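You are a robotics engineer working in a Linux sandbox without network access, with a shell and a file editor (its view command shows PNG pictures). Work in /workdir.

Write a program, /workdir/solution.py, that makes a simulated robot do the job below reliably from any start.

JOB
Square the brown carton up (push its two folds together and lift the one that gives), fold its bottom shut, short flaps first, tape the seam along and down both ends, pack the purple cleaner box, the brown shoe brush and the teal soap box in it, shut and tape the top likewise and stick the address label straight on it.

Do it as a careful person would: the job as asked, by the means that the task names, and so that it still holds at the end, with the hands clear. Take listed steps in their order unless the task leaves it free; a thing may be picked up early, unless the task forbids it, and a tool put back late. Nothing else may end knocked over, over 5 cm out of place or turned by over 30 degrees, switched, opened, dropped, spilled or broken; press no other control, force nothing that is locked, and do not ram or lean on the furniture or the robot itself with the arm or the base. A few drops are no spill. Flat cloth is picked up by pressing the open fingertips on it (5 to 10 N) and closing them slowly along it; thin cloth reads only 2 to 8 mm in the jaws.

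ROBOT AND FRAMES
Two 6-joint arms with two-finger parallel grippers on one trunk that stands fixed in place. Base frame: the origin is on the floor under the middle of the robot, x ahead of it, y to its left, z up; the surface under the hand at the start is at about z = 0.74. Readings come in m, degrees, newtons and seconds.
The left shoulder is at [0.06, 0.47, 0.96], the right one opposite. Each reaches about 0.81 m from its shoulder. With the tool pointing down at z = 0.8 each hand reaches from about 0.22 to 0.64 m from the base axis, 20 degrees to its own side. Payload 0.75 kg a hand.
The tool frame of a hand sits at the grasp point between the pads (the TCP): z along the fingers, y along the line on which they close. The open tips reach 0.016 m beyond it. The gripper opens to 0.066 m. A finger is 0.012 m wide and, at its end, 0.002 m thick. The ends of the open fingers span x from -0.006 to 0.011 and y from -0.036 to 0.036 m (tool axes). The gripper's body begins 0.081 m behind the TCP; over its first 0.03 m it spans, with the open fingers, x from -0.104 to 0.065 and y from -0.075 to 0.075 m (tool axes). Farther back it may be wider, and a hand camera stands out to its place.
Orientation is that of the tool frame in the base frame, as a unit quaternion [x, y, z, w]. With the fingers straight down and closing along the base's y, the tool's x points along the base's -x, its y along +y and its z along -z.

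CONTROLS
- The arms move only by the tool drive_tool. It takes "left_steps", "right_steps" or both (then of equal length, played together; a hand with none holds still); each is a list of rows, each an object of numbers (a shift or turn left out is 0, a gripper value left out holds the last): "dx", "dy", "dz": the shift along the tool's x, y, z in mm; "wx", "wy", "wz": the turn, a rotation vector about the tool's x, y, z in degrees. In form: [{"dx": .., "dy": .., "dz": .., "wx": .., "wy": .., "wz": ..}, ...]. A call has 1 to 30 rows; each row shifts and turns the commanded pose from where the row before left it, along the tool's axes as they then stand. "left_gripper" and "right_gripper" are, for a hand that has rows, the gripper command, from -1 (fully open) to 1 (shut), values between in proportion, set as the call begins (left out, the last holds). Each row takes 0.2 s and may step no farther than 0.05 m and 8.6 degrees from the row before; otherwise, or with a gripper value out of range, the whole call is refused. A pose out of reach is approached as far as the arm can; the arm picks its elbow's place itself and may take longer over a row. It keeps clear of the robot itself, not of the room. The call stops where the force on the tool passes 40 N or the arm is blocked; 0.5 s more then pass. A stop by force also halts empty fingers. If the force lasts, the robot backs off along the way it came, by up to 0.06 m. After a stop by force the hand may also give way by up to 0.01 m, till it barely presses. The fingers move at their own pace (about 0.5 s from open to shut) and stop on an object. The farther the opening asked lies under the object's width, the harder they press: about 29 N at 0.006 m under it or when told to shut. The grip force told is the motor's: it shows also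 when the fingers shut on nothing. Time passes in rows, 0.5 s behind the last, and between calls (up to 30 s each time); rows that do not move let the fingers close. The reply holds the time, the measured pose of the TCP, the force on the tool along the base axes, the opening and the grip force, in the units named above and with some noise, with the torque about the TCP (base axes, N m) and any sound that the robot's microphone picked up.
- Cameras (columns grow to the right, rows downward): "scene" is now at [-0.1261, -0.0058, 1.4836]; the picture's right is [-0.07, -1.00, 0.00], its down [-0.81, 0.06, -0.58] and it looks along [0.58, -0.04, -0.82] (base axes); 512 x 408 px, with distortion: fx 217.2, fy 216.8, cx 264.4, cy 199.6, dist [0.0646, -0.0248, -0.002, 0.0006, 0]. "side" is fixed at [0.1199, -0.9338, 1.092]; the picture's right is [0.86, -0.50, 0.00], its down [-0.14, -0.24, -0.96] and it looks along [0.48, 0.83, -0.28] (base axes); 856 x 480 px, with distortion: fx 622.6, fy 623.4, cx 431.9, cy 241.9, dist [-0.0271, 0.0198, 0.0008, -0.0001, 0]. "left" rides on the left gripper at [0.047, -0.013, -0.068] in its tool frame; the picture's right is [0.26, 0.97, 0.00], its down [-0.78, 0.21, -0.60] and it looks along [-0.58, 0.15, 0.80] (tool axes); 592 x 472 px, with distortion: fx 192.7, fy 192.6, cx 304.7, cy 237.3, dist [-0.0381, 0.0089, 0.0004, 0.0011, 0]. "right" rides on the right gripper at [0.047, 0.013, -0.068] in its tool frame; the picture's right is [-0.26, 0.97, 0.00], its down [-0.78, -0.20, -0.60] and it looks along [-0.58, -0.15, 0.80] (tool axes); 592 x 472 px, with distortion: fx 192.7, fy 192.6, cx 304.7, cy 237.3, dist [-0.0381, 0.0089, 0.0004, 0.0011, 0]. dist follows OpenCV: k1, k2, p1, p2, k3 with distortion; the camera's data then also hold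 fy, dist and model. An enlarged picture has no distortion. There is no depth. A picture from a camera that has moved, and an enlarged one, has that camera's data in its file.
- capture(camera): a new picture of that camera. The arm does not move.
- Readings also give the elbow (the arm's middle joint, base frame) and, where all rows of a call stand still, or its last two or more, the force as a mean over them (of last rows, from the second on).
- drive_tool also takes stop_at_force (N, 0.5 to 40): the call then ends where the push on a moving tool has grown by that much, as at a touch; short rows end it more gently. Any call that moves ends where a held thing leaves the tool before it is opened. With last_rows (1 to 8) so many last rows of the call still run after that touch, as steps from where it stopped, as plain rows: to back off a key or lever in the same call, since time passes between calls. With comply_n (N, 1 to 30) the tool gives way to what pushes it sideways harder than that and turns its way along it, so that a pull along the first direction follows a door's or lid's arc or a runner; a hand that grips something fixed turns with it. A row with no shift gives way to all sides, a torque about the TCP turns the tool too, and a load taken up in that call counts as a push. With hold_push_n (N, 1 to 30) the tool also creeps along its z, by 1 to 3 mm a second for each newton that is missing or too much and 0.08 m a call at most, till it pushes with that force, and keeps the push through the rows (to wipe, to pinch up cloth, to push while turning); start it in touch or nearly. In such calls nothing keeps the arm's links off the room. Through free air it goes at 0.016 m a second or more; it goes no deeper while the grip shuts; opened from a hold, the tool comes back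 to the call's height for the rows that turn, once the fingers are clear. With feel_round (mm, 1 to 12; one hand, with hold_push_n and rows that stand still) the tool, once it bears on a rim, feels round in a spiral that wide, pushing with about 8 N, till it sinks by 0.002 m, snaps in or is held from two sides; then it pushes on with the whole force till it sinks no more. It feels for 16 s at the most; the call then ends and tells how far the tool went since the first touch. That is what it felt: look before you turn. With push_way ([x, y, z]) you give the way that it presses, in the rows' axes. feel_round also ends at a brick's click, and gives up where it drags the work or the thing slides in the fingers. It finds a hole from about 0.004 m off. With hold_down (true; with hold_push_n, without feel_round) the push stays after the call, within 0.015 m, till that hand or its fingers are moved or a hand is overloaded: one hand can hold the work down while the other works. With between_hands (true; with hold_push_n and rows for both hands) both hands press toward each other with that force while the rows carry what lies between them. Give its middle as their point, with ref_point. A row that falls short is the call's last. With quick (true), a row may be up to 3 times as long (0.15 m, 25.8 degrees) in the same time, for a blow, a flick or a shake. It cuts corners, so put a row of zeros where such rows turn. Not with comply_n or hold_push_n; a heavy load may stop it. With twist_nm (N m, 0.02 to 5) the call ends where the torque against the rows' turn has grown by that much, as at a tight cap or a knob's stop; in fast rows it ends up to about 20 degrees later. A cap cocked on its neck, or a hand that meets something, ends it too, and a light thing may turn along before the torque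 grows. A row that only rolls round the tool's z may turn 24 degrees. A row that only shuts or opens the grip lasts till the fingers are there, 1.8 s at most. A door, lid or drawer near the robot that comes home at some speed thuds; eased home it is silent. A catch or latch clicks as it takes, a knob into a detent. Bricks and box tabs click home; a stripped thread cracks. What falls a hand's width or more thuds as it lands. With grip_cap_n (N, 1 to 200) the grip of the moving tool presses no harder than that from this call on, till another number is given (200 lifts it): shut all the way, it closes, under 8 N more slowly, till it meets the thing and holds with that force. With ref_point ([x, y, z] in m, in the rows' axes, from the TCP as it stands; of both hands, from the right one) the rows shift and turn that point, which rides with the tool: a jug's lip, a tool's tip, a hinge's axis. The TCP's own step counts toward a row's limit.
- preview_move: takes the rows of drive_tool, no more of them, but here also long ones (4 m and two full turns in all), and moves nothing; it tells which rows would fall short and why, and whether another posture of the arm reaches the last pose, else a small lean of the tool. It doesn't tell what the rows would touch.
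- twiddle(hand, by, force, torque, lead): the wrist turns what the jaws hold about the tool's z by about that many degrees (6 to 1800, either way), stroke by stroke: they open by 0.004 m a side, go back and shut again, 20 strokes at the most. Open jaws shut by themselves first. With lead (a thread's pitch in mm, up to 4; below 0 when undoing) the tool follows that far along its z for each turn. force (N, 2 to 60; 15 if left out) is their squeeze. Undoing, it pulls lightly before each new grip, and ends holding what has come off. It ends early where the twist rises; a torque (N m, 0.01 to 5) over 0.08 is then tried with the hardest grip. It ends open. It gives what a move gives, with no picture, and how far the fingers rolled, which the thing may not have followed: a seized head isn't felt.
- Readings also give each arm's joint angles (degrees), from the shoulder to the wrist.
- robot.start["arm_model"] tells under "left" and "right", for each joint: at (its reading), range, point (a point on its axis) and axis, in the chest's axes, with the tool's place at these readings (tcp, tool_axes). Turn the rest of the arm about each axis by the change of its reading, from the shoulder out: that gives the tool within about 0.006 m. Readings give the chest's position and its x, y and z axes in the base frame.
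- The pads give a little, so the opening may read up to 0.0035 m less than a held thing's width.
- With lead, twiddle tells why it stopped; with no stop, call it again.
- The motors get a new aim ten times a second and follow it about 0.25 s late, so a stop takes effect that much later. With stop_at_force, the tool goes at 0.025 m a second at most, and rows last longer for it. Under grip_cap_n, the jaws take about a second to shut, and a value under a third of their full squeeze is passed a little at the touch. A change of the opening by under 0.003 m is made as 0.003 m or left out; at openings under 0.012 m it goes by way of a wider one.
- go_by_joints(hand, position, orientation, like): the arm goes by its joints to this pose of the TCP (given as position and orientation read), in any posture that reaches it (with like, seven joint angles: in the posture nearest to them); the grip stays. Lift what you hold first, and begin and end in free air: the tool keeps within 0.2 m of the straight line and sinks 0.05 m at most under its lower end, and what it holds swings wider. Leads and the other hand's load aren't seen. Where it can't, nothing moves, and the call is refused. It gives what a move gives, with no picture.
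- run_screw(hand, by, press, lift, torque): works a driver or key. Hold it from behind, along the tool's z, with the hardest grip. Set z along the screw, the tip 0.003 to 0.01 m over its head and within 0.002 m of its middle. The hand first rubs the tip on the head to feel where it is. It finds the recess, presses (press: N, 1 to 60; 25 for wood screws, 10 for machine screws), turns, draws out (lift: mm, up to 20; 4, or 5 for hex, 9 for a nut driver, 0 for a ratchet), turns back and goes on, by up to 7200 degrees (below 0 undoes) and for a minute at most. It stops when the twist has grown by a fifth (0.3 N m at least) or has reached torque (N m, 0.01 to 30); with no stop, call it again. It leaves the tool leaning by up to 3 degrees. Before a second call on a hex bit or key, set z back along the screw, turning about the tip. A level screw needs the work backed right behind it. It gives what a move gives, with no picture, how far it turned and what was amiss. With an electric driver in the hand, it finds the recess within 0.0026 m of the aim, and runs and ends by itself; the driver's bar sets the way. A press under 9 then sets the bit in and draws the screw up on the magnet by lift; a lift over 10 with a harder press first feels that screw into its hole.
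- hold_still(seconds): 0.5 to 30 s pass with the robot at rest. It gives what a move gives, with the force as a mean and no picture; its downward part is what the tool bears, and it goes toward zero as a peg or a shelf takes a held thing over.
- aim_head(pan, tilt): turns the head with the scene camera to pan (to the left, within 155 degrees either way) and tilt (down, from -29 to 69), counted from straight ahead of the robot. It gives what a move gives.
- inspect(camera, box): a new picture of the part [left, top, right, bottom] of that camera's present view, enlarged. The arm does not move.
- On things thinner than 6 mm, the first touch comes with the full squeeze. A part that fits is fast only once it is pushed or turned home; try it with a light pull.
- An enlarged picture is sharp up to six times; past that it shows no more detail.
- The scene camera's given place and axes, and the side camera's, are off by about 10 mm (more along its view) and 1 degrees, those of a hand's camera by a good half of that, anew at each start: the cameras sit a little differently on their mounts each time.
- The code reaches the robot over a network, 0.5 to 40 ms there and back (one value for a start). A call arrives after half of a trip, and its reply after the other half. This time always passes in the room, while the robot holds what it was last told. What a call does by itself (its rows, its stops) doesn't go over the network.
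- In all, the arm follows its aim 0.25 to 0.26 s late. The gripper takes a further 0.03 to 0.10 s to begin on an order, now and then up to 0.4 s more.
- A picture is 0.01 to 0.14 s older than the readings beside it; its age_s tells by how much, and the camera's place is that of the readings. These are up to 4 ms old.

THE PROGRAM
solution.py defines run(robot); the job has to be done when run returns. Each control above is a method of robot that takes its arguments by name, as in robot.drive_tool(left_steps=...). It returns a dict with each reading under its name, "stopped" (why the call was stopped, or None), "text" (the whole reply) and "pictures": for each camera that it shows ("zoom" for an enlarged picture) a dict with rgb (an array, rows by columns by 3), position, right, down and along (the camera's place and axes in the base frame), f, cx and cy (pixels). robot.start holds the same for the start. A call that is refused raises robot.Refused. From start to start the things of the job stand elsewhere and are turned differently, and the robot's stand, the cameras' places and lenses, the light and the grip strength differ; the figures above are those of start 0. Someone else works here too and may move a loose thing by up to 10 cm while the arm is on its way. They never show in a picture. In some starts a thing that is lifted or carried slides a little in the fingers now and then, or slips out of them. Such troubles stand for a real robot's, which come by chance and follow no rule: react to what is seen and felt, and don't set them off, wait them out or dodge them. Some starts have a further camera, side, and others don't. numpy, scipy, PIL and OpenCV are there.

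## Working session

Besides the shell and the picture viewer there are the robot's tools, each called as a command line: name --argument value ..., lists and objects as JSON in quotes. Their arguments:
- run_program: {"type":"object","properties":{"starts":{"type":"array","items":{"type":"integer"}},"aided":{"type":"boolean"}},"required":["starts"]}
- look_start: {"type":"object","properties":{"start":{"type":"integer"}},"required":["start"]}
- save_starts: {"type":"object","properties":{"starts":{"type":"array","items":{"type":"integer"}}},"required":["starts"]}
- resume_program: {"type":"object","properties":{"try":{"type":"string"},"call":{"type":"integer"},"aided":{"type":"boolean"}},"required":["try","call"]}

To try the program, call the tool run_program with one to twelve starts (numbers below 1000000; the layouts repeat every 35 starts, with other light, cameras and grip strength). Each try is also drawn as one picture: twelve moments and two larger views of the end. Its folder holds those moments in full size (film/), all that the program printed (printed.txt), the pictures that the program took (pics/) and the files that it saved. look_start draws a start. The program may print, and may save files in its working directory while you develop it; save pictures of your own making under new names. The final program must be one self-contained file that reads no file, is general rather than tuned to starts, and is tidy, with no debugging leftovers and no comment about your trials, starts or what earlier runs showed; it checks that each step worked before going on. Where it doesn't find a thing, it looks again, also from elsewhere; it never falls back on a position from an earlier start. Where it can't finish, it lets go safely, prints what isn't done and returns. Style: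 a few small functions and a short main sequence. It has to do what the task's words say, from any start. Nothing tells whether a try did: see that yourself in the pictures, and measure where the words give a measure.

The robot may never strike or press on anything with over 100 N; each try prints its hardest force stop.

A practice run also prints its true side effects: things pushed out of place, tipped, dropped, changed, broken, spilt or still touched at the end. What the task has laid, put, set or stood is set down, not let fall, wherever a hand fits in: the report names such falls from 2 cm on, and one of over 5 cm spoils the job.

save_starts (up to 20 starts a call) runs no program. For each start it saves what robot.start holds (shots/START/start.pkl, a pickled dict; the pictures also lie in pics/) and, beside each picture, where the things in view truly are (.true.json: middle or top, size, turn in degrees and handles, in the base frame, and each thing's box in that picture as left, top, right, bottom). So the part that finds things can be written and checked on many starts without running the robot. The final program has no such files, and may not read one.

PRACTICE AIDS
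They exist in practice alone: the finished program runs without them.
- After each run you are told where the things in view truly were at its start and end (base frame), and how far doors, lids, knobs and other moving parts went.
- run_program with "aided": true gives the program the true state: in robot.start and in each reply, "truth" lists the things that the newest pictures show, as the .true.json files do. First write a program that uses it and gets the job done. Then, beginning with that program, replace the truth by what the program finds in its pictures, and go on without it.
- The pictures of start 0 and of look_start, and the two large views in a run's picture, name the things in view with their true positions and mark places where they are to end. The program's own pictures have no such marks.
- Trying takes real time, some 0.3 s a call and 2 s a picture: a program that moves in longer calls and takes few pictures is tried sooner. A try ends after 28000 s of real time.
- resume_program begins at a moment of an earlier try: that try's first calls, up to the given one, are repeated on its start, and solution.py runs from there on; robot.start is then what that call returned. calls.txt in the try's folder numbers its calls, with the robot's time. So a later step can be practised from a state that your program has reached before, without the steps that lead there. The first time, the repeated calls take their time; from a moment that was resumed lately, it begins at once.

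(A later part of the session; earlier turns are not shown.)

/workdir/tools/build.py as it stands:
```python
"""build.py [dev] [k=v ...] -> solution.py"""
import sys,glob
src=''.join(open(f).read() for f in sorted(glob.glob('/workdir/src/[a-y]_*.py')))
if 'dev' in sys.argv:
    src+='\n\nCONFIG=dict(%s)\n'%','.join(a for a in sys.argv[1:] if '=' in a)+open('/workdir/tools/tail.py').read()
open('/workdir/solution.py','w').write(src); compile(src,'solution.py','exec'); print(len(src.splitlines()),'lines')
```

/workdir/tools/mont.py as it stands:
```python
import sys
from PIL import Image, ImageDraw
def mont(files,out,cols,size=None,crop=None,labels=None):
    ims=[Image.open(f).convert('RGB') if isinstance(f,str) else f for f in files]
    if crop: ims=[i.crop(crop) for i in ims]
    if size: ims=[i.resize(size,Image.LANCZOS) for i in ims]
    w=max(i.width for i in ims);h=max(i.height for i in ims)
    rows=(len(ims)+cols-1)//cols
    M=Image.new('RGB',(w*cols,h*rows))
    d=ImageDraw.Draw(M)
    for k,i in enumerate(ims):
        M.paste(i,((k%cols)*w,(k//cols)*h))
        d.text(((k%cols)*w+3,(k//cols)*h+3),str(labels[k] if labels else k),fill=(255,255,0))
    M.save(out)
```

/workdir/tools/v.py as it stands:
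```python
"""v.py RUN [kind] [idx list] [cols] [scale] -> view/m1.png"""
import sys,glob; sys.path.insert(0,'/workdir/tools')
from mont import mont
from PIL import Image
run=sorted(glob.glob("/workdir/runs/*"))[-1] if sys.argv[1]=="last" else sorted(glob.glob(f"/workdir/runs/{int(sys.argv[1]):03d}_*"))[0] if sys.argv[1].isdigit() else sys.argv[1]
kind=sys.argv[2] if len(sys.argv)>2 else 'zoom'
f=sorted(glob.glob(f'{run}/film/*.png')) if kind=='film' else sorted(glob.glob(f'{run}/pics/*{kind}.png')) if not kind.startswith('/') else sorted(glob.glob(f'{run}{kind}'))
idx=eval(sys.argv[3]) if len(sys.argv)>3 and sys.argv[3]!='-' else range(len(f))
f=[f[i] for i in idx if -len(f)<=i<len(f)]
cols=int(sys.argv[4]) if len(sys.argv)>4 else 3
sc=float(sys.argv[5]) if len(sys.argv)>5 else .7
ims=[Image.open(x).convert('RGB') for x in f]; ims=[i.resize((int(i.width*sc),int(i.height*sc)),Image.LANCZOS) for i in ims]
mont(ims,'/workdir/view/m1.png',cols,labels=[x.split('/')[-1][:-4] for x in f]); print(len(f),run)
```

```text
truly, at the end (base frame, m): brown carton middle [0.402, -0.141, 0.787], turned 162.0 degrees; purple cleaner box middle [0.421, -0.115, 0.768], turned -17.0 degrees; brown carton inside top [0.426, -0.068, 0.748], turned 162.0 degrees; brown shoe brush middle [0.388, -0.037, 0.764], turned -19.0 degrees; teal soap box middle [0.491, -0.072, 0.761], turned -18.0 degrees; address label middle [0.415, -0.102, 0.836], turned -105.0 degrees; red tape gun middle [0.42, -0.379, 0.769], turned 22.0 degrees; brown carton front top flap middle [0.414, -0.105, 0.833], turned to 89.7 degrees (shut 90.0, open 0.0); yellow knob middle [0.313, -0.582, 0.75], turned 90.0 degrees; folded teal t-shirt middle [0.428, 0.513, 0.771], turned -89.0 degrees; brown carton right top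 flap middle [0.355, -0.044, 0.829], turned to 89.8 degrees (shut 90.0, open 0.0); red toe brush middle [0.404, -0.635, 0.786], turned -90.0 degrees; folded teal t-shirt middle [0.431, 0.517, 0.75], turned -91.0 degrees; brown carton right wall middle [0.319, -0.032, 0.787], turned to 88.9 degrees (shut 90.0, open 0.0); brown carton back top flap middle [0.436, -0.031, 0.833], turned to 90.1 degrees (shut 90.0, open 0.0); brown carton left top flap middle [0.495, -0.091, 0.829], turned to 89.8 degrees (shut 90.0, open 0.0)
truly, parts that move: brown carton left bottom flap turns from 90 (shut) to 0 (open) degrees: 0 at the start, -8.1 to 158.7 on the way, 89.7 at the end; brown carton front bottom flap turns from 90 (shut) to 0 (open) degrees: 0 at the start, -1.3 to 90.7 on the way, 90 at the end; brown carton left wall turns from 90 (shut) to 0 (open) degrees: 2 at the start, 2 to 135 on the way, 88.9 at the end; brown carton back bottom flap turns from 90 (shut) to 0 (open) degrees: 0 at the start, -0.8 to 90.9 on the way, 90 at the end; brown carton back wall turns from 90 (shut) to 0 (open) degrees: 178 at the start, 45 to 178 on the way, 91.1 at the end; brown carton left top flap turns from 90 (shut) to 0 (open) degrees: 0 at the start, 0 to 114.1 on the way, 89.8 at the end; brown carton front top flap turns from 90 (shut) to 0 (open) degrees: 0 at the start, -85.8 to 90.3 on the way, 89.7 at the end; brown carton back top flap turns from 90 (shut) to 0 (open) degrees: 0 at the start, -86.5 to 90.3 on the way, 90.1 at the end
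park: stopped in row 4 (left hand): the force on the tool passed its limit at 55 N (the re

start 2102: the program ran to its end; ended at 948 s after 678 calls; force stops 1, the hardest at 46 N; side effects: none; picture: runs/102_start2102/film.png
truly, at the start (base frame, m): purple cleaner box middle [0.305, 0.14, 0.761], turned 95.0 degrees; brown carton inside top [0.401, -0.066, 0.818], turned -88.0 degrees; brown shoe brush middle [0.37, 0.12, 0.756], turned -86.0 degrees; teal soap box middle [0.449, 0.149, 0.754], turned -88.0 degrees; address label middle [0.518, 0.157, 0.815], turned -93.0 degrees; brown carton front bottom flap middle [0.357, -0.067, 0.742], turned to 0.0 degrees (shut 90.0, open 0.0); brown carton left bottom flap middle [0.36, -0.032, 0.748], turned to 0.0 degrees (shut 90.0, open 0.0); brown carton back bottom flap middle [0.361, -0.217, 0.751], turned to 0.0 degrees (shut 90.0, open 0.0); brown carton left wall middle [0.44, -0.029, 0.748], turned to 2.0 degrees (shut 90.0, open 0.0); brown carton back wall middle [0.445, -0.214, 0.751], turned to 178.0 degrees (shut 90.0, open 0.0); brown carton left top flap middle [0.52, -0.027, 0.748], turned to 0.0 degrees (shut 90.0, open 0.0); brown carton front top flap middle [0.524, -0.062, 0.742], turned to 0.0 degrees (shut 90.0, open 0.0); brown carton back top flap middle [0.529, -0.212, 0.751], turned to 0.0 degrees (shut 90.0, open 0.0); label feeder middle [0.556, 0.155, 0.777], turned -93.0 degrees; folded teal t-shirt middle [0.428, 0.463, 0.771], turned -89.0 degrees; red tape gun middle [0.495, -0.406, 0.769], turned 14.0 degrees
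truly, at the end (base frame, m): brown carton middle [0.423, -0.158, 0.787], turned 166.0 degrees; purple cleaner box middle [0.43, -0.128, 0.768], turned 166.0 degrees; brown carton inside top [0.441, -0.084, 0.748], turned 166.0 degrees; brown shoe brush middle [0.398, -0.056, 0.764], turned -16.0 degrees; teal soap box middle [0.5, -0.08, 0.761], turned 162.0 degrees; address label middle [0.434, -0.115, 0.836], turned -102.0 degrees; folded teal t-shirt middle [0.428, 0.463, 0.771], turned -89.0 degrees; brown carton front top flap middle [0.432, -0.121, 0.833], turned to 89.8 degrees (shut 90.0, open 0.0); red tape gun middle [0.499, -0.398, 0.769], turned 20.0 degrees; folded teal t-shirt middle [0.431, 0.467, 0.75], turned -91.0 degrees; brown carton right top flap middle [0.369, -0.065, 0.829], turned to 89.7 degrees (shut 90.0, open 0.0); brown carton right wall middle [0.332, -0.057, 0.787], turned to 89.1 degrees (shut 90.0, open 0.0); label feeder middle [0.556, 0.155, 0.777], turned -93.0 degrees; yellow knob middle [0.313, -0.632, 0.75], turned 90.0 degrees; brown carton left top flap middle [0.512, -0.102, 0.829], turned to 89.7 degrees (shut 90.0, open 0.0); brown carton front bottom flap middle [0.432, -0.121, 0.742], turned to 90.0 degrees (shut 90.0, open 0.0)
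truly, parts that move: brown carton front bottom flap turns from 90 (shut) to 0 (open) degrees: 0 at the start, -1.5 to 90.5 on the way, 90 at the end; brown carton left bottom flap turns from 90 (shut) to 0 (open) degrees: 0 at the start, -7 to 157.6 on the way, 89.7 at the end; brown carton back bottom flap turns from 90 (shut) to 0 (open) degrees: 0 at the start, -1.5 to 90.5 on the way, 90 at the end; brown carton left wall turns from 90 (shut) to 0 (open) degrees: 2 at the start, 2 to 135 on the way, 89.1 at the end; brown carton back wall turns from 90 (shut) to 0 (open) degrees: 178 at the start, 45 to 178 on the way, 90.9 at the end; brown carton left top flap turns from 90 (shut) to 0 (open) degrees: 0 at the start, 0 to 115.7 on the way, 89.7 at the end; brown carton front top flap turns from 90 (shut) to 0 (open) degrees: 0 at the start, -84.5 to 90.3 on the way, 89.8 at the end; brown carton back top flap turns from 90 (shut) to 0 (open) degrees: 0 at the start, -85 to 90.3 on the way, 90 at the end
park: stopped in row 4 (left hand): the force on the tool passed its limit at 46 N (the re

start 2104: the program ran to its end; ended at 961 s after 674 calls; force stops 0; side effects: none; picture: runs/102_start2104/film.png
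truly, at the start (base frame, m): brown carton middle [0.444, -0.171, 0.742], turned -88.0 degrees; purple cleaner box middle [0.288, 0.05, 0.761], turned -88.0 degrees; brown carton inside top [0.404, -0.172, 0.818], turned -88.0 degrees; brown shoe brush middle [0.443, 0.05, 0.756], turned -116.0 degrees; teal soap box middle [0.404, 0.187, 0.754], turned 155.0 degrees; address label middle [0.551, 0.05, 0.815], turned -108.0 degrees; brown carton left bottom flap middle [0.363, -0.138, 0.748], turned to 0.0 degrees (shut 90.0, open 0.0); brown carton front bottom flap middle [0.36, -0.174, 0.742], turned to 0.0 degrees (shut 90.0, open 0.0); brown carton left wall middle [0.443, -0.136, 0.748], turned to 2.0 degrees (shut 90.0, open 0.0); brown carton back bottom flap middle [0.365, -0.323, 0.751], turned to 0.0 degrees (shut 90.0, open 0.0); brown carton back wall middle [0.449, -0.321, 0.751], turned to 178.0 degrees (shut 90.0, open 0.0); brown carton left top flap middle [0.523, -0.133, 0.748], turned to 0.0 degrees (shut 90.0, open 0.0); brown carton front top flap middle [0.528, -0.168, 0.742], turned to 0.0 degrees (shut 90.0, open 0.0); label feeder middle [0.587, 0.038, 0.777], turned -108.0 degrees; brown carton back top flap middle [0.533, -0.318, 0.751], turned to 0.0 degrees (shut 90.0, open 0.0); folded teal t-shirt middle [0.428, 0.413, 0.771], turned -89.0 degrees
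truly, at the end (base frame, m): brown carton middle [0.415, -0.159, 0.787], turned 164.0 degrees; purple cleaner box middle [0.425, -0.133, 0.768], turned -13.0 degrees; brown carton inside top [0.436, -0.086, 0.748], turned 164.0 degrees; brown shoe brush middle [0.397, -0.057, 0.764], turned -15.0 degrees; teal soap box middle [0.492, -0.084, 0.761], turned 165.0 degrees; address label middle [0.426, -0.12, 0.835], turned -105.0 degrees; folded teal t-shirt middle [0.428, 0.413, 0.771], turned -89.0 degrees; brown carton front top flap middle [0.425, -0.123, 0.833], turned to 89.7 degrees (shut 90.0, open 0.0); folded teal t-shirt middle [0.431, 0.417, 0.75], turned -91.0 degrees; brown carton right top flap middle [0.365, -0.065, 0.829], turned to 89.8 degrees (shut 90.0, open 0.0); brown carton right wall middle [0.328, -0.055, 0.787], turned to 89.9 degrees (shut 90.0, open 0.0); brown carton left top flap middle [0.507, -0.106, 0.829], turned to 89.8 degrees (shut 90.0, open 0.0); brown carton front bottom flap middle [0.425, -0.123, 0.742], turned to 90.0 degrees (shut 90.0, open 0.0); brown carton back top flap middle [0.447, -0.048, 0.833], turned to 90.1 degrees (shut 90.0, open 0.0); red tape gun middle [0.524, -0.524, 0.769], turned 4.0 degrees; brown carton right bottom flap middle [0.365, -0.065, 0.745], turned to 89.7 degrees (shut 90.0, open 0.0)
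truly, parts that move: brown carton left bottom flap turns from 90 (shut) to 0 (open) degrees: 0 at the start, -7.7 to 158.9 on the way, 89.7 at the end; brown carton front bottom flap turns from 90 (shut) to 0 (open) degrees: 0 at the start, -1.5 to 91.6 on the way, 90 at the end; brown carton left wall turns from 90 (shut) to 0 (open) degrees: 2 at the start, 2 to 135 on the way, 89.9 at the end; brown carton back bottom flap turns from 90 (shut) to 0 (open) degrees: 0 at the start, -1.5 to 91.6 on the way, 90 at the end; brown carton back wall turns from 90 (shut) to 0 (open) degrees: 178 at the start, 45 to 178 on the way, 90.1 at the end; brown carton left top flap turns from 90 (shut) to 0 (open) degrees: 0 at the start, 0 to 120.3 on the way, 89.8 at the end; brown carton front top flap turns from 90 (shut) to 0 (open) degrees: 0 at the start, -92.3 to 90.3 on the way, 89.7 at the end; brown carton back top flap turns from 90 (shut) to 0 (open) degrees: 0 at the start, -86.2 to 90.3 on the way, 90.1 at the end
pack: the jaws did not close on the thing

start 2108: the program ran to its end; ended at 177 s after 140 calls; force stops 2, the hardest at 41 N; side effects: none; picture: runs/102_start2108/film.png
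truly, at the start (base frame, m): brown carton middle [0.456, -0.091, 0.742], turned -116.0 degrees; purple cleaner box middle [0.308, 0.15, 0.761], turned -91.0 degrees; brown carton inside top [0.421, -0.074, 0.818], turned -116.0 degrees; brown shoe brush middle [0.376, 0.128, 0.756], turned -94.0 degrees; teal soap box middle [0.45, 0.195, 0.754], turned -84.0 degrees; address label middle [0.552, 0.175, 0.815], turned -75.0 degrees; brown carton back bottom flap middle [0.314, -0.188, 0.751], turned to 0.0 degrees (shut 90.0, open 0.0); brown carton front bottom flap middle [0.381, -0.054, 0.742], turned to 0.0 degrees (shut 90.0, open 0.0); brown carton left bottom flap middle [0.4, -0.024, 0.748], turned to 0.0 degrees (shut 90.0, open 0.0); brown carton right bottom flap middle [0.302, -0.222, 0.744], turned to -0.0 degrees (shut 90.0, open 0.0); brown carton back wall middle [0.39, -0.226, 0.751], turned to 178.0 degrees (shut 90.0, open 0.0); label feeder middle [0.589, 0.184, 0.777], turned -75.0 degrees; brown carton left wall middle [0.472, -0.06, 0.748], turned to 2.0 degrees (shut 90.0, open 0.0); brown carton back top flap middle [0.465, -0.263, 0.751], turned to 0.0 degrees (shut 90.0, open 0.0); brown carton front top flap middle [0.531, -0.129, 0.742], turned to 0.0 degrees (shut 90.0, open 0.0); brown carton left top flap middle [0.544, -0.096, 0.748], turned to 0.0 degrees (shut 90.0, open 0.0)
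truly, at the end (base frame, m): brown carton middle [0.364, -0.005, 0.742], turned -85.0 degrees; purple cleaner box middle [0.402, 0.296, 0.761], turned -1.0 degrees; brown carton inside top [0.324, -0.008, 0.819], turned -85.0 degrees; brown shoe brush middle [0.54, 0.331, 0.756], turned -91.0 degrees; teal soap box middle [0.371, 0.687, 0.754], turned -1.0 degrees; address label middle [0.552, 0.175, 0.815], turned -75.0 degrees; brown carton right bottom flap middle [0.299, -0.196, 0.744], turned to -0.1 degrees (shut 90.0, open 0.0); brown carton back bottom flap middle [0.292, -0.161, 0.751], turned to 0.4 degrees (shut 90.0, open 0.0); red tape gun middle [0.486, -0.41, 0.769], turned 11.0 degrees; yellow knob middle [0.313, -0.582, 0.75], turned 90.0 degrees; brown carton back wall middle [0.376, -0.155, 0.751], turned to 178.0 degrees (shut 90.0, open 0.0); folded teal t-shirt middle [0.428, 0.513, 0.771], turned -89.0 degrees; red toe brush middle [0.404, -0.635, 0.786], turned -90.0 degrees; brown carton left bottom flap middle [0.281, 0.023, 0.748], turned to 0.1 degrees (shut 90.0, open 0.0); brown carton left wall middle [0.361, 0.03, 0.748], turned to 2.0 degrees (shut 90.0, open 0.0); brown carton back top flap middle [0.46, -0.148, 0.751], turned to 0.3 degrees (shut 90.0, open 0.0)
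truly, parts that move: brown carton back bottom flap turns from 90 (shut) to 0 (open) degrees: 0 at the start, 0 to 0.4 on the way, 0.4 at the end; brown carton front bottom flap turns from 90 (shut) to 0 (open) degrees: 0 at the start, -0.1 to 0.1 on the way, 0 at the end; brown carton left bottom flap turns from 90 (shut) to 0 (open) degrees: 0 at the start, 0 to 0.1 on the way, 0.1 at the end; brown carton right bottom flap turns from 90 (shut) to 0 (open) degrees: -0 at the start, -0.2 to -0 on the way, -0.1 at the end; brown carton back wall turns from 90 (shut) to 0 (open) degrees: 178 at the start, 178 to 178 on the way, 178 at the end; brown carton left wall turns from 90 (shut) to 0 (open) degrees: 2 at the start, 2 to 2 on the way, 2 at the end; brown carton back top flap turns from 90 (shut) to 0 (open) degrees: 0 at the start, 0 to 0.4 on the way, 0.3 at the end; brown carton front top flap turns from 90 (shut) to 0 (open) degrees: 0 at the start, -0.1 to 0.1 on the way, -0.1 at the end
square_up: stopped in row 11 (right hand): the force on the tool passed its limit at 40 N 
square_up: stopped in row 2 (right hand): the force on the tool passed its limit at 41 N (
Not done: square the carton up; stand it on its top flaps; fold the short bottom flaps; tu

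start 2111: the program ran to its end; ended at 859 s after 617 calls; force stops 0; side effects: none; picture: runs/102_start2111/film.png
truly, at the start (base frame, m): brown carton middle [0.429, -0.056, 0.742], turned -101.0 degrees; purple cleaner box middle [0.326, 0.147, 0.761], turned 82.0 degrees; brown carton inside top [0.39, -0.048, 0.818], turned -101.0 degrees; brown shoe brush middle [0.44, 0.273, 0.756], turned 158.0 degrees; teal soap box middle [0.441, 0.136, 0.754], turned -132.0 degrees; address label middle [0.56, 0.193, 0.815], turned -79.0 degrees; brown carton front bottom flap middle [0.346, -0.04, 0.742], turned to 0.0 degrees (shut 90.0, open 0.0); brown carton back bottom flap middle [0.319, -0.187, 0.751], turned to 0.0 degrees (shut 90.0, open 0.0); brown carton left bottom flap middle [0.357, -0.006, 0.748], turned to 0.0 degrees (shut 90.0, open 0.0); label feeder middle [0.597, 0.2, 0.777], turned -79.0 degrees; brown carton back wall middle [0.401, -0.203, 0.751], turned to 178.0 degrees (shut 90.0, open 0.0); brown carton left wall middle [0.435, -0.021, 0.748], turned to 2.0 degrees (shut 90.0, open 0.0); brown carton front top flap middle [0.511, -0.071, 0.742], turned to 0.0 degrees (shut 90.0, open 0.0); brown carton left top flap middle [0.514, -0.036, 0.748], turned to 0.0 degrees (shut 90.0, open 0.0); brown carton back top flap middle [0.483, -0.218, 0.751], turned to 0.0 degrees (shut 90.0, open 0.0); folded teal t-shirt middle [0.428, 0.513, 0.771], turned -89.0 degrees
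truly, at the end (base frame, m): brown carton middle [0.404, -0.16, 0.787], turned 163.0 degrees; purple cleaner box middle [0.418, -0.136, 0.768], turned 160.0 degrees; brown carton inside top [0.427, -0.087, 0.748], turned 163.0 degrees; brown shoe brush middle [0.386, -0.054, 0.764], turned 162.0 degrees; teal soap box middle [0.488, -0.094, 0.761], turned -18.0 degrees; address label middle [0.417, -0.126, 0.835], turned -105.0 degrees; brown carton front top flap middle [0.415, -0.124, 0.833], turned to 89.9 degrees (shut 90.0, open 0.0); red tape gun middle [0.466, -0.398, 0.769], turned -7.0 degrees; yellow knob middle [0.313, -0.582, 0.75], turned 90.0 degrees; brown carton right top flap middle [0.356, -0.064, 0.829], turned to 89.8 degrees (shut 90.0, open 0.0); folded teal t-shirt middle [0.428, 0.513, 0.771], turned -89.0 degrees; brown carton left top flap middle [0.496, -0.109, 0.829], turned to 89.8 degrees (shut 90.0, open 0.0); red toe brush middle [0.404, -0.635, 0.786], turned -90.0 degrees; brown carton right wall middle [0.319, -0.053, 0.787], turned to 89.1 degrees (shut 90.0, open 0.0); brown carton front bottom flap middle [0.415, -0.124, 0.742], turned to 90.0 degrees (shut 90.0, open 0.0); brown carton back top flap middle [0.436, -0.05, 0.833], turned to 90.2 degrees (shut 90.0, open 0.0)
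truly, parts that move: brown carton front bottom flap turns from 90 (shut) to 0 (open) degrees: 0 at the start, -1.5 to 90.8 on the way, 90 at the end; brown carton back bottom flap turns from 90 (shut) to 0 (open) degrees: 0 at the start, -1.8 to 91 on the way, 90 at the end; brown carton left bottom flap turns from 90 (shut) to 0 (open) degrees: 0 at the start, -7.6 to 158.8 on the way, 89.7 at the end; brown carton back wall turns from 90 (shut) to 0 (open) degrees: 178 at the start, 45 to 178 on the way, 90.9 at the end; brown carton left wall turns from 90 (shut) to 0 (open) degrees: 2 at the start, 2 to 135 on the way, 89.1 at the end; brown carton front top flap turns from 90 (shut) to 0 (open) degrees: 0 at the start, -87.8 to 90.3 on the way, 89.9 at the end; brown carton left top flap turns from 90 (shut) to 0 (open) degrees: 0 at the start, 0 to 117.3 on the way, 89.8 at the end; brown carton back top flap turns from 90 (shut) to 0 (open) degrees: 0 at the start, -84.1 to 90.3 on the way, 90.2 at the end

start 2113: the program ran to its end; ended at 443 s after 305 calls; force stops 0; side effects: none; picture: runs/102_start2113/film.png
truly, at the start (base frame, m): brown carton middle [0.43, -0.141, 0.742], turned -74.0 degrees; purple cleaner box middle [0.335, 0.04, 0.761], turned -155.0 degrees; brown carton inside top [0.392, -0.151, 0.818], turned -74.0 degrees; brown shoe brush middle [0.345, 0.166, 0.756], turned 56.0 degrees; teal soap box middle [0.446, 0.072, 0.754], turned -89.0 degrees; address label middle [0.555, 0.068, 0.815], turned -73.0 degrees; brown carton back bottom flap middle [0.39, -0.308, 0.751], turned to 0.0 degrees (shut 90.0, open 0.0); brown carton back wall middle [0.47, -0.285, 0.751], turned to 178.0 degrees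 (shut 90.0, open 0.0); brown carton front bottom flap middle [0.349, -0.163, 0.742], turned to 0.0 degrees (shut 90.0, open 0.0); brown carton right bottom flap middle [0.403, -0.34, 0.744], turned to -0.0 degrees (shut 90.0, open 0.0); brown carton left bottom flap middle [0.343, -0.128, 0.748], turned to 0.0 degrees (shut 90.0, open 0.0); brown carton left wall middle [0.42, -0.107, 0.748], turned to 2.0 degrees (shut 90.0, open 0.0); brown carton back top flap middle [0.551, -0.262, 0.751], turned to 0.0 degrees (shut 90.0, open 0.0); brown carton front top flap middle [0.511, -0.118, 0.742], turned to 0.0 degrees (shut 90.0, open 0.0); brown carton right top flap middle [0.557, -0.297, 0.744], turned to -0.0 degrees (shut 90.0, open 0.0); brown carton left top flap middle [0.497, -0.085, 0.748], turned to 0.0 degrees (shut 90.0, open 0.0)
truly, at the end (base frame, m): brown carton middle [0.328, -0.162, 0.861], turned -19.0 degrees; purple cleaner box middle [0.382, 0.592, 0.761], turned -179.0 degrees; brown carton inside top [0.353, -0.09, 0.901], turned -19.0 degrees; brown shoe brush middle [0.387, 0.261, 0.756], turned -179.0 degrees; teal soap box middle [0.523, 0.603, 0.754], turned -91.0 degrees; address label middle [0.555, 0.068, 0.815], turned -73.0 degrees; brown carton front bottom flap middle [0.34, -0.126, 0.907], turned to 90.4 degrees (shut 90.0, open 0.0); brown carton right bottom flap middle [0.423, -0.113, 0.899], turned to 96.0 degrees (shut 90.0, open 0.0); brown carton left bottom flap middle [0.283, -0.066, 0.899], turned to 95.7 degrees (shut 90.0, open 0.0); brown carton front top flap middle [0.328, -0.163, 0.778], turned to -0.4 degrees (shut 90.0, open 0.0); folded teal t-shirt middle [0.428, 0.413, 0.771], turned -89.0 degrees; red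 tape gun middle [0.442, -0.477, 0.769], turned 8.0 degrees; brown carton right wall middle [0.459, -0.126, 0.861], turned to 89.5 degrees (shut 90.0, open 0.0); brown carton back bottom flap middle [0.366, -0.053, 0.907], turned to 90.6 degrees (shut 90.0, open 0.0); folded teal t-shirt middle [0.431, 0.417, 0.75], turned -91.0 degrees; brown carton left wall middle [0.247, -0.054, 0.861], turned to 89.5 degrees (shut 90.0, open 0.0)
truly, parts that move: brown carton back bottom flap turns from 90 (shut) to 0 (open) degrees: 0 at the start, -1.5 to 91 on the way, 90.6 at the end; brown carton back wall turns from 90 (shut) to 0 (open) degrees: 178 at the start, 45 to 178 on the way, 90.5 at the end; brown carton front bottom flap turns from 90 (shut) to 0 (open) degrees: 0 at the start, -1.4 to 90.9 on the way, 90.4 at the end; brown carton right bottom flap turns from 90 (shut) to 0 (open) degrees: -0 at the start, -9.5 to 158 on the way, 96 at the end; brown carton left bottom flap turns from 90 (shut) to 0 (open) degrees: 0 at the start, -8.5 to 158.5 on the way, 95.7 at the end; brown carton left wall turns from 90 (shut) to 0 (open) degrees: 2 at the start, 2 to 135 on the way, 89.5 at the end; brown carton back top flap turns from 90 (shut) to 0 (open) degrees: 0 at the start, -1.7 to 12.1 on the way, 1.3 at the end; brown carton front top flap turns from 90 (shut) to 0 (open) degrees: 0 at the start, -4.5 to 3 on the way, -0.4 at the end
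seal_bottom: the tape does not take
seal_bottom: stopped in row 4 (right hand): the held thing left the tool; the commanded po
Not done: shut and tape the bottom; turn it over; open the top; pack the cleaner box; pack

start 2117: the program ran to its end; ended at 962 s after 692 calls; force stops 0; side effects: none; picture: runs/102_start2117/film.png
truly, at the start (base frame, m): brown carton middle [0.453, -0.094, 0.742], turned -89.0 degrees; purple cleaner box middle [0.323, 0.135, 0.761], turned -77.0 degrees; brown carton inside top [0.413, -0.095, 0.818], turned -89.0 degrees; brown shoe brush middle [0.459, 0.23, 0.756], turned 70.0 degrees; teal soap box middle [0.457, 0.108, 0.754], turned -114.0 degrees; address label middle [0.544, 0.139, 0.815], turned -87.0 degrees; brown carton left bottom flap middle [0.372, -0.06, 0.748], turned to 0.0 degrees (shut 90.0, open 0.0); brown carton front bottom flap middle [0.369, -0.095, 0.742], turned to 0.0 degrees (shut 90.0, open 0.0); brown carton back bottom flap middle [0.371, -0.245, 0.751], turned to 0.0 degrees (shut 90.0, open 0.0); brown carton left wall middle [0.452, -0.059, 0.748], turned to 2.0 degrees (shut 90.0, open 0.0); brown carton back wall middle [0.455, -0.244, 0.751], turned to 178.0 degrees (shut 90.0, open 0.0); brown carton left top flap middle [0.532, -0.058, 0.748], turned to 0.0 degrees (shut 90.0, open 0.0); brown carton front top flap middle [0.537, -0.093, 0.742], turned to 0.0 degrees (shut 90.0, open 0.0); brown carton back top flap middle [0.539, -0.243, 0.751], turned to 0.0 degrees (shut 90.0, open 0.0); label feeder middle [0.582, 0.141, 0.777], turned -87.0 degrees; folded teal t-shirt middle [0.428, 0.463, 0.771], turned -89.0 degrees
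truly, at the end (base frame, m): brown carton middle [0.415, -0.157, 0.787], turned 168.0 degrees; purple cleaner box middle [0.422, -0.128, 0.768], turned -12.0 degrees; brown carton inside top [0.431, -0.081, 0.748], turned 168.0 degrees; brown shoe brush middle [0.39, -0.052, 0.764], turned -14.0 degrees; teal soap box middle [0.493, -0.078, 0.761], turned 167.0 degrees; address label middle [0.424, -0.119, 0.835], turned -101.0 degrees; folded teal t-shirt middle [0.428, 0.463, 0.771], turned -89.0 degrees; brown carton front top flap middle [0.423, -0.119, 0.833], turned to 89.7 degrees (shut 90.0, open 0.0); red tape gun middle [0.49, -0.429, 0.769], turned 14.0 degrees; folded teal t-shirt middle [0.431, 0.467, 0.75], turned -91.0 degrees; brown carton right top flap middle [0.359, -0.067, 0.829], turned to 89.9 degrees (shut 90.0, open 0.0); brown carton right wall middle [0.321, -0.059, 0.787], turned to 90.1 degrees (shut 90.0, open 0.0); yellow knob middle [0.313, -0.632, 0.75], turned 90.0 degrees; brown carton left top flap middle [0.503, -0.096, 0.829], turned to 89.9 degrees (shut 90.0, open 0.0); brown carton front bottom flap middle [0.423, -0.119, 0.742], turned to 90.0 degrees (shut 90.0, open 0.0); brown carton back top flap middle [0.439, -0.043, 0.833], turned to 90.2 degrees (shut 90.0, open 0.0)
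truly, parts that move: brown carton left bottom flap turns from 90 (shut) to 0 (open) degrees: 0 at the start, -7.7 to 158.8 on the way, 89.7 at the end; brown carton front bottom flap turns from 90 (shut) to 0 (open) degrees: 0 at the start, -0.9 to 90.7 on the way, 90 at the end; brown carton back bottom flap turns from 90 (shut) to 0 (open) degrees: 0 at the start, -1.5 to 90.7 on the way, 90 at the end; brown carton left wall turns from 90 (shut) to 0 (open) degrees: 2 at the start, 2 to 135 on the way, 90.1 at the end; brown carton back wall turns from 90 (shut) to 0 (open) degrees: 178 at the start, 45 to 178 on the way, 89.9 at the end; brown carton left top flap turns from 90 (shut) to 0 (open) degrees: 0 at the start, 0 to 120.8 on the way, 89.9 at the end; brown carton front top flap turns from 90 (shut) to 0 (open) degrees: 0 at the start, -88.7 to 90.3 on the way, 89.7 at the end; brown carton back top flap turns from 90 (shut) to 0 (open) degrees: 0 at the start, -88.8 to 90.3 on the way, 90.2 at the end
```

```bash
cd /workdir; for s in 2129 2108; do echo "-- $s"; sed -n '/== 2 square_up/,/END/p' runs/102_start$s/log.txt | grep -v 'tried:' | sed 's/  */ /g' | cut -c1-150 | head -42; done
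```

```text
-- 2129
== 2 square_up after call 106 t=146.4 real 171
 find pic36 square_up:3 carton (0.505 -0.163 -94) 0.2s
 find pic37 slide_flat:4 carton (0.504 -0.162 -96) 0.2s
 109 149.8 slide_flat:8 d12 R[-2 1 0] w66 F13 
 find pic38 slide_flat:8 carton (0.505 -0.162 -96) 0.2s
 111 151.2 slide_flat:10 d3 R[-2 1 0] w66 F5 
 112 152.3 slide_flat:11 d3 R[-3 0 -2] w66 F4 
 113 153.3 slide_flat:11 d2 R[-5 -1 -3] w66 F9 
 114 154.2 slide_flat:11 d2 R[-4 -1 -1] w66 F11 
 115 155.2 slide_flat:11 d2 R[-3 0 3] w66 F15 
 116 158.4 slide_flat:12 d13 R[ 6 -9 10] w64 F34 
 117 159.9 slide_flat:14 d5 R[ 0 -1 1] w66 F7 
 find pic39 slide_flat:4 carton (0.400 -0.101 -106) 0.2s
 119 164.4 slide_flat:8 d18 L[-3 1 0] w0 F26 R[ 1 -1 2] w66 F13 
 find pic40 slide_flat:8 carton (0.405 -0.099 -107) 0.2s
 121 165.8 slide_flat:10 d3 L[ 2 -1 4] w0 F20 R[ 0 -2 -2] w66 F6 
 122 167.0 slide_flat:11 d3 L[2 1 1] w0 F6 R[ 0 -2 -1] w66 F7 
 123 168.0 slide_flat:11 d2 L[2 1 1] w0 F5 R[-1 -1 -2] w66 F6 
 124 168.9 slide_flat:11 d2 L[1 2 1] w0 F28 R[-1 -2 -1] w66 F6 
 125 169.9 slide_flat:11 d2 L[1 2 0] w0 F6 R[-1 -1 2] w65 F17 
 126 170.8 slide_flat:11 d2 L[2 1 4] w0 F6 R[-1 -1 6] w64 F26 
 127 173.0 slide_flat:12 d8 L[ 16 -12 16] w0 F25 R[-16 -8 9] w66 F10 stopped in row 8 (right hand): at 40 N
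!! square_up: stopped in row 8 (right hand): the force on the tool passed its limit at 40 N (
 find pic41 square_up:3 carton (0.406 -0.102 -104) 0.2s
 find pic42 slide_flat:4 carton (0.404 -0.099 -107) 0.2s
 135 184.2 slide_flat:8 d12 L[-1 2 -1] w0 F24 R[-2 0 -2] w66 F10 
 find pic43 slide_flat:8 carton (0.404 -0.101 -107) 0.2s
 137 185.5 slide_flat:10 d3 L[-2 0 -1] w0 F25 R[-2 -1 -1] w66 F4 
 138 186.7 slide_flat:11 d3 L[-2 0 -2] w0 F5 R[-2 -1 -2] w66 F6 
 139 187.7 slide_flat:11 d2 L[-2 0 -2] w0 F5 R[-2 -1 -2] w66 F7 
 140 188.6 slide_flat:11 d2 L[-2 1 -3] w0 F6 R[-2 -2 -1] w66 F7 
 141 189.6 slide_flat:11 d2 L[-2 0 0] w0 F6 R[-1 -1 2] w65 F18 
 142 190.5 slide_flat:11 d2 L[-1 -1 3] w0 F8 R[-2 -1 6] w64 F27 
 143 192.7 slide_flat:12 d8 L[ 19 -13 18] w0 F25 R[-15 -8 9] w66 F11 stopped in row 8 (right hand): at 40 N
!! square_up: stopped in row 8 (right hand): the force on the tool passed its limit at 40 N (
!! Not done: square the carton up; stand it on its top flaps; fold the short bottom flaps; tu
END 149 200.4 -
-- 2108
== 2 square_up after call 97 t=119.7 real 151
 find pic34 square_up:3 carton (0.464 -0.086 -116) 0.2s
 find pic35 slide_flat:4 carton (0.464 -0.086 -116) 0.2s
 100 124.9 slide_flat:8 d20 L[-3 1 -1] w0 F22 R[-2 0 -2] w66 F12 
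 find pic36 slide_flat:8 carton (0.464 -0.086 -116) 0.2s
 102 126.2 slide_flat:10 d3 L[-2 1 0] w0 F27 R[-2 0 0] w66 F6 
 103 127.3 slide_flat:11 d3 L[-4 3 -5] w0 F22 R[-2 0 -1] w66 F6 
 104 128.2 slide_flat:11 d2 L[-2 2 -1] w0 F22 R[-2 0 -1] w66 F8 
 105 129.2 slide_flat:11 d2 L[-1 1 2] w0 F8 R[-2 0 3] w65 F16 
 106 132.5 slide_flat:12 d14 L[-1 -4 10] w0 F20 R[ 7 -2 7] w65 F22 
 107 134.1 slide_flat:14 d5 L[-5 -1 5] w0 F8 R[-1 -1 -1] w66 F8 
 find pic37 slide_flat:4 carton (0.355 -0.039 -87) 0.2s
 109 137.2 square_up:6 d11 L[-1 0 5] w0 F14 R[0 0 1] w66 F12 
 find pic38 square_up:6 carton (0.356 -0.039 -87) 0.2s
 111 138.5 square_up:7 d3 L[-1 4 1] w0 F10 R[ 0 -1 2] w66 F7 
 112 139.6 square_up:8 d3 L[1 3 0] w0 F12 R[ 1 -1 1] w66 F9 
 113 140.5 square_up:8 d2 L[2 3 0] w0 F13 R[ 1 -1 1] w66 F11 
 114 141.4 square_up:8 d2 L[3 2 5] w0 F24 R[ 2 -2 5] w65 F26 
 115 142.3 square_up:9 d2 L[2 2 2] w0 F14 R[ 0 -2 0] w66 F13 
 116 143.2 square_up:11 d2 L[-2 2 -1] w0 F12 R[ 1 -1 2] w66 F8 
 117 144.1 square_up:11 d1 L[ 0 -2 1] w0 F13 R[2 1 3] w66 F6 
 118 144.8 square_up:11 d1 L[ 1 -1 0] w0 F6 R[0 1 1] w66 F7 
 119 148.8 square_up:12 d17 L[7 5 0] w0 F12 R[ 4 -14 -6] w66 F18 
 120 151.5 square_up:16 d30 L[ 18 -154 -135] w0 F5 R[ 36 -218 32] w66 F6 stopped in row 11 (right hand): at 40 N
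!! square_up: stopped in row 11 (right hand): the force on the tool passed its limit at 40 N 
 find pic39 square_up:3 carton (0.312 -0.003 -89) shear37 0.6s
 127 162.3 square_up:6 d12 L[ 0 2 -2] w0 F9 R[-1 0 -1] w66 F6 
 find pic40 square_up:6 carton (0.295 -0.003 -85) shear41 0.6s
 129 164.2 square_up:6 d3 L[0 0 1] w0 F14 R[ 0 -2 -2] w66 F11 
 find pic41 square_up:6 carton (0.292 -0.007 -86) shear44 0.5s
 131 165.8 square_up:7 d3 L[-2 1 -1] w0 F10 R[ 0 0 -1] w66 F6 
 132 166.9 square_up:8 d3 L[-2 1 -2] w0 F11 R[ 1 -1 -2] w66 F7 
 133 167.8 square_up:8 d2 L[-1 -1 0] w0 F18 R[ 0 -1 0] w66 F21 
 134 169.1 square_up:8 d2 L[ 0 -1 4] w0 F2 R[ 1 -1 4] w65 F5 stopped in row 2 (right hand): at 41 N
!! square_up: stopped in row 2 (right hand): the force on the tool passed its limit at 41 N (
!! Not done: square the carton up; stand it on its top flaps; fold the short bottom flaps; tu
END 140 176.5 -
```

```bash
cd /workdir; cat src/i_erect.py
```

```text
# ------------------------------------------------------------------ squaring the carton and standing it up

def both(pose_of):
    return {hand: pose_of(hand) for hand in SIDE}


def pressing_flat(sleeve, hands):
    """Fingertips on the flat carton: the right ones on its middle, or those of each hand near a fold."""
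    places = {LEFT: (-.08, 210), RIGHT: (.17, 270)} if LEFT in hands else {RIGHT: (.085, 270)}
    return {hand: leaning(hand, by_tip(sleeve.at(along, 0, TABLE + .013), frame(-UP, heading(sleeve.yaw + roll)[0])))
            for hand, (along, roll) in places.items()}


def slide_flat(job):
    """Slides the flat carton to where both folds are free; it takes both hands to turn it."""
    rig, spot = job.rig, squaring_spot(job)
    for _ in range(5):
        if job.find_carton().is_at(spot, .012, 7):
            return
        upright = all(-pressing_flat(s, SIDE)[LEFT][1][2, 2] > cos(19) for s in (job.carton, spot))
        jaws = {LEFT: 0, RIGHT: OPEN} if upright and abs(job.carton.yaw - spot.yaw) > 5 else {RIGHT: OPEN}
        sleeve = job.approach(job.carton, lambda s: raised(pressing_flat(s, jaws), .1), jaws=jaws)
        clear_of_feeder = replace(sleeve.toward(spot, .3), x=spot.x + (sleeve.x - spot.x) * .3)
        rig.move(raised(pressing_flat(sleeve, jaws), .025))
        lift = rig.touch(pressing_flat(sleeve, jaws))
        rig.move(*(pushing({hand: shifted(pose, UP * lift[hand]) for hand, pose in pressing_flat(s, jaws).items()},
                           -10 * UP) for s in (sleeve, clear_of_feeder, spot)), step=.015)
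        rig.move(raised(pressing_flat(spot, jaws), .14))
        job.carton = spot
    if not job.find_carton().is_at(spot, .025, 10):
        raise Failed("the flat carton does not slide to its place")


def at_fold(sleeve, hand, tilt, along, height):
    """The shut left fingers, or the lower of the open right ones, pointing at a fold of the lying carton."""
    u, v = heading(sleeve.yaw)
    R = frame(tilted(SIDE[hand] * u, tilt), -v)
    return by_tip(sleeve.at(along, 0, TABLE + height) + R[:, 1] * (OPEN / 2 if hand == RIGHT else 0), R)


def shearing(sleeve, shear, lift, slack=0.0):
    """The left hand as a stop at one fold, and the right one on the arc of the fold that gives."""
    tilt, along, height = (np.interp(shear, (18, 40, 60, 90, 100, 108, 124), values) for values in (
        (40, 40, 45, 62, 62, 62, 62), (-.104, -.109, -.114, -.114, -.12, -.17, -.28),
        (.0025, .0025, .004, .03, .03, .07, .14)))
    radius, press = np.interp(shear, (15, 60), (.15, .146)) + slack, np.interp(shear, (15, 40, 70), (.01, .006, .002))
    return {LEFT: at_fold(sleeve, LEFT, tilt, along, height + lift[LEFT]),
            RIGHT: at_fold(sleeve, RIGHT, 35, HALF_LENGTH + radius * cos(shear) - press,
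                           .004 + radius * sin(shear) + lift[RIGHT])}


def beside_folds(sleeve, height):
    return {LEFT: at_fold(sleeve, LEFT, 40, -.128, height), RIGHT: at_fold(sleeve, RIGHT, 35, .278, height)}


def square_up(job):
    """Pushes the folds together, lifts the right one, and bends the carton past square, as it springs back."""
    rig = job.rig
    if job.find_carton(replace(job.carton, shear=job.carton.shear + 1)).shear < 12:
        job.carton = replace(job.carton, shear=2)
        slide_flat(job)
    sleeve = job.approach(job.carton, lambda s: beside_folds(s, .1), jaws={LEFT: 0, RIGHT: OPEN})
    rig.move(beside_folds(sleeve, .025))
    lift, first = rig.touch(beside_folds(sleeve, 0)), min(sleeve.shear, 80)
    rig.move(beside_folds(sleeve, .012 + .15 * sin(first - 2)) | {LEFT: beside_folds(sleeve, .01)[LEFT]}, step=.02)
    sleeve = sleeve.moved(-heading(sleeve.yaw)[0] * .02)        # it is pushed up against the left hand
    rig.move(shearing(sleeve, first, lift, .04), step=.015, settle=True)
    rig.move(*(shearing(sleeve, first + more, lift) for more in (0, 5, 10, 16, 23)), step=.007)
    if rig.lag(LEFT) + rig.lag(RIGHT) > .026:
        raise Failed("the folds do not give")
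    job.carton = replace(sleeve, shear=60)
    rig.move(*(shearing(sleeve, shear, lift) for shear in range(36, 141, 8) if shear > first + 23), step=.018)
    rig.wait(12)
    rig.move(*({RIGHT: shearing(sleeve, shear, lift, slack)[RIGHT]} for shear, slack in (
        (128, .014), (115, .024), (100, .03), (85, .04), (65, .09))), step=.025)
    if not 80 < job.find_carton(replace(sleeve, shear=90)).shear < 104:
        raise Failed("the carton is not square")


def pinching(pivot, yaw, upright, dip, back=0.0):
    """Both hands on the short bottom flaps of the carton, turned up so far about the far edge of its front wall."""
    u, v, up = (rot_z(yaw) @ rot_x(-upright)).T
    middle, way = pivot - v * (HALF_TUBE + .095 + back) + up * (.079 + back), v * cos(dip) - up * sin(dip)
    return both(lambda hand: by_tip(middle - SIDE[hand] * u * .112, frame(way + SIDE[hand] * u * .2, -up)))


def far_edge(sleeve):
    return sleeve.at(HALF_WIDTH * cos(sleeve.shear), HALF_TUBE)


def standing(sleeve, spot, dip, part):
    """The hands part of the way to standing the carton at this spot; it rocks upright from there."""
    pivot = far_edge(sleeve) * (1 - part) + spot.at(0, -.079) * part + UP * .025
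    return pinching(pivot, sleeve.toward(spot, part).yaw, 79 * part, dip)


def best_dip(sleeve, spot):
    """How steeply the hands are to point down: enough to keep off the robot's platform, and within their reach."""
    def margin(dip):
        poses = [*pinching(far_edge(sleeve), sleeve.yaw, 0, dip).items(), *standing(sleeve, spot, dip, 1).items()]
        return min(.012, *(min(off_body(pose), spare_reach(hand, pose)) for hand, pose in poses))

    return max(range(24, 66, 2), key=margin)


def stand_up(job):
    """Stands the carton on its top flaps."""
    rig, spot = job.rig, Box(job.edge + .105, 0, -90)
    if isinstance(job.carton, Box):
        return

    def before_flaps(sleeve, back):
        return pinching(far_edge(sleeve), sleeve.yaw, 0, best_dip(sleeve, spot), back)

    rig.move(at_least(rig.poses(), 1.0))
    sleeve = job.approach(job.carton, lambda s: raised(before_flaps(s, .035), .12), jaws=dict.fromkeys(SIDE, .04))
    rig.move(before_flaps(sleeve, .035), settle=True)
    rig.move(before_flaps(sleeve, 0), step=.012, settle=True)
    rig.take(SIDE, .001, .014)
    dip = best_dip(sleeve, spot)
    path = [standing(sleeve, spot, dip, part) for part in np.linspace(0, 1, 7)]
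    job.put_back = lambda: rig.move(path[0], raised(path[0], -.02), step=.02)
    rig.move(*path, step=.025, settle=True)
    job.put_back, job.carton = None, spot
    with suppress(Stopped):
        rig.move(raised(path[-1], -.022), step=.005)
    rig.grip(dict.fromkeys(SIDE, .04))
    rig.move(raised(standing(sleeve, spot, min(dip, 36), 1), .045), step=.02)
    job.find_carton()
```

```bash
cd /workdir/tools; grep -n 'tries' build.py tail.py | cut -c1-160; python v.py ../runs/102_start2129 zoom "[57,58,61]" 3 1.0; ls ../runs/102_start2129/film | head -20
```

```text
tail.py:135:TRIES=CONFIG.get('tries',2); _attempt=attempt; STATES=[]
00_0s.png
01_7s.png
02_26s.png
03_39s.png
04_66s.png
05_79s.png
06_101s.png
07_115s.png
08_139s.png
09_158s.png
10_188s.png
11_201s.pngTraceback (most recent call last):
  File "/workdir/tools/v.py", line 13, in <module>
    mont(ims,'/workdir/view/m1.png',cols,labels=[x.split('/')[-1][:-4] for x in f]); print(len(f),run)
    ~~~~^^^^^^^^^^^^^^^^^^^^^^^^^^^^^^^^^^^^^^^^^^^^^^^^^^^^^^^^^^^^^^^^^^^^^^^^^^^
  File "/workdir/tools/mont.py", line 7, in mont
    w=max(i.width for i in ims);h=max(i.height for i in ims)
ValueError: max() iterable argument is empty
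```

View /workdir/view/m1.png

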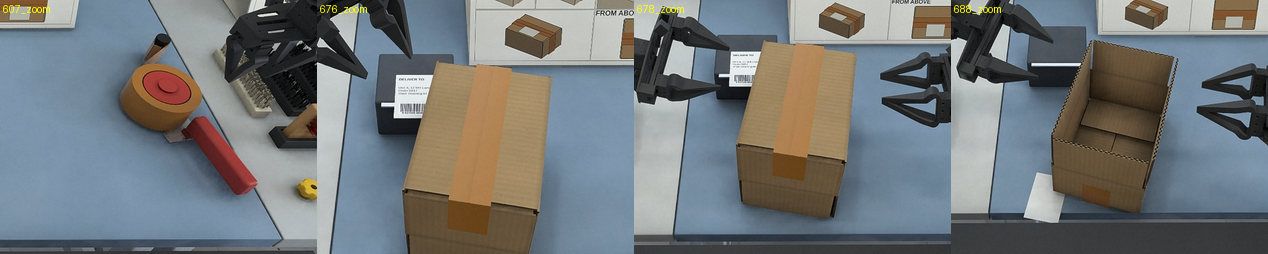

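```bash
cd /workdir/tools; cat v.py | head -14; ls ../runs/102_start2129/pics | grep zoom | grep png | tail -8; python v.py 102_start2129 zoom "[-5,-4,-1]" 3 1.0
```

```text
"""v.py RUN [kind] [idx list] [cols] [scale] -> view/m1.png"""
import sys,glob; sys.path.insert(0,'/workdir/tools')
from mont import mont
from PIL import Image
run=sorted(glob.glob("/workdir/runs/*"))[-1] if sys.argv[1]=="last" else sorted(glob.glob(f"/workdir/runs/{int(sys.argv[1]):03d}_*"))[0] if sys.argv[1].isdigit() else sys.argv[1]
kind=sys.argv[2] if len(sys.argv)>2 else 'zoom'
f=sorted(glob.glob(f'{run}/film/*.png')) if kind=='film' else sorted(glob.glob(f'{run}/pics/*{kind}.png')) if not kind.startswith('/') else sorted(glob.glob(f'{run}{kind}'))
idx=eval(sys.argv[3]) if len(sys.argv)>3 and sys.argv[3]!='-' else range(len(f))
f=[f[i] for i in idx if -len(f)<=i<len(f)]
cols=int(sys.argv[4]) if len(sys.argv)>4 else 3
sc=float(sys.argv[5]) if len(sys.argv)>5 else .7
ims=[Image.open(x).convert('RGB') for x in f]; ims=[i.resize((int(i.width*sc),int(i.height*sc)),Image.LANCZOS) for i in ims]
mont(ims,'/workdir/view/m1.png',cols,labels=[x.split('/')[-1][:-4] for x in f]); print(len(f),run)
127_zoom.png
130_zoom.png
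139_zoom.png
141_zoom.png
156_zoom.png
157_zoom.png
159_zoom.png
174_zoom.pngTraceback (most recent call last):
  File "/workdir/tools/v.py", line 13, in <module>
    mont(ims,'/workdir/view/m1.png',cols,labels=[x.split('/')[-1][:-4] for x in f]); print(len(f),run)
    ~~~~^^^^^^^^^^^^^^^^^^^^^^^^^^^^^^^^^^^^^^^^^^^^^^^^^^^^^^^^^^^^^^^^^^^^^^^^^^^
  File "/workdir/tools/mont.py", line 7, in mont
    w=max(i.width for i in ims);h=max(i.height for i in ims)
ValueError: max() iterable argument is empty
```

View /workdir/view/m1.png

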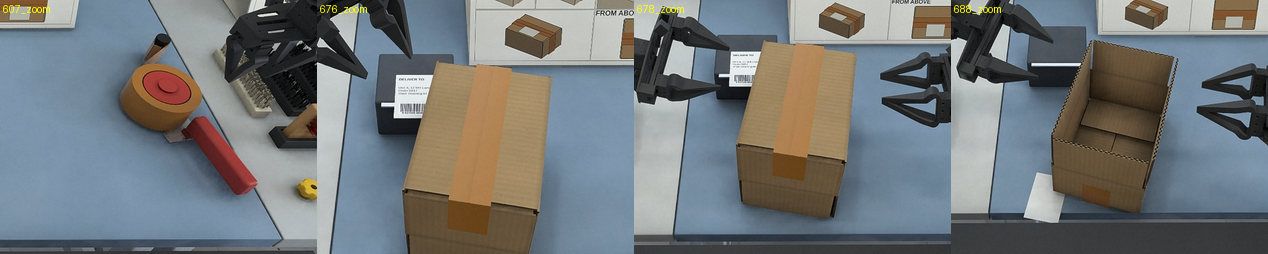

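```bash
cd /workdir/tools; python v.py /workdir/runs/102_start2129 zoom "[-6,-5,-1]" 3 0.9; cp ../view/m1.png ../view/m2.png;  python v.py /workdir/runs/102_start2108 zoom "[-5,-4,-3,-1]" 4 0.75
```

```text
3 /workdir/runs/102_start2129
4 /workdir/runs/102_start2108
```

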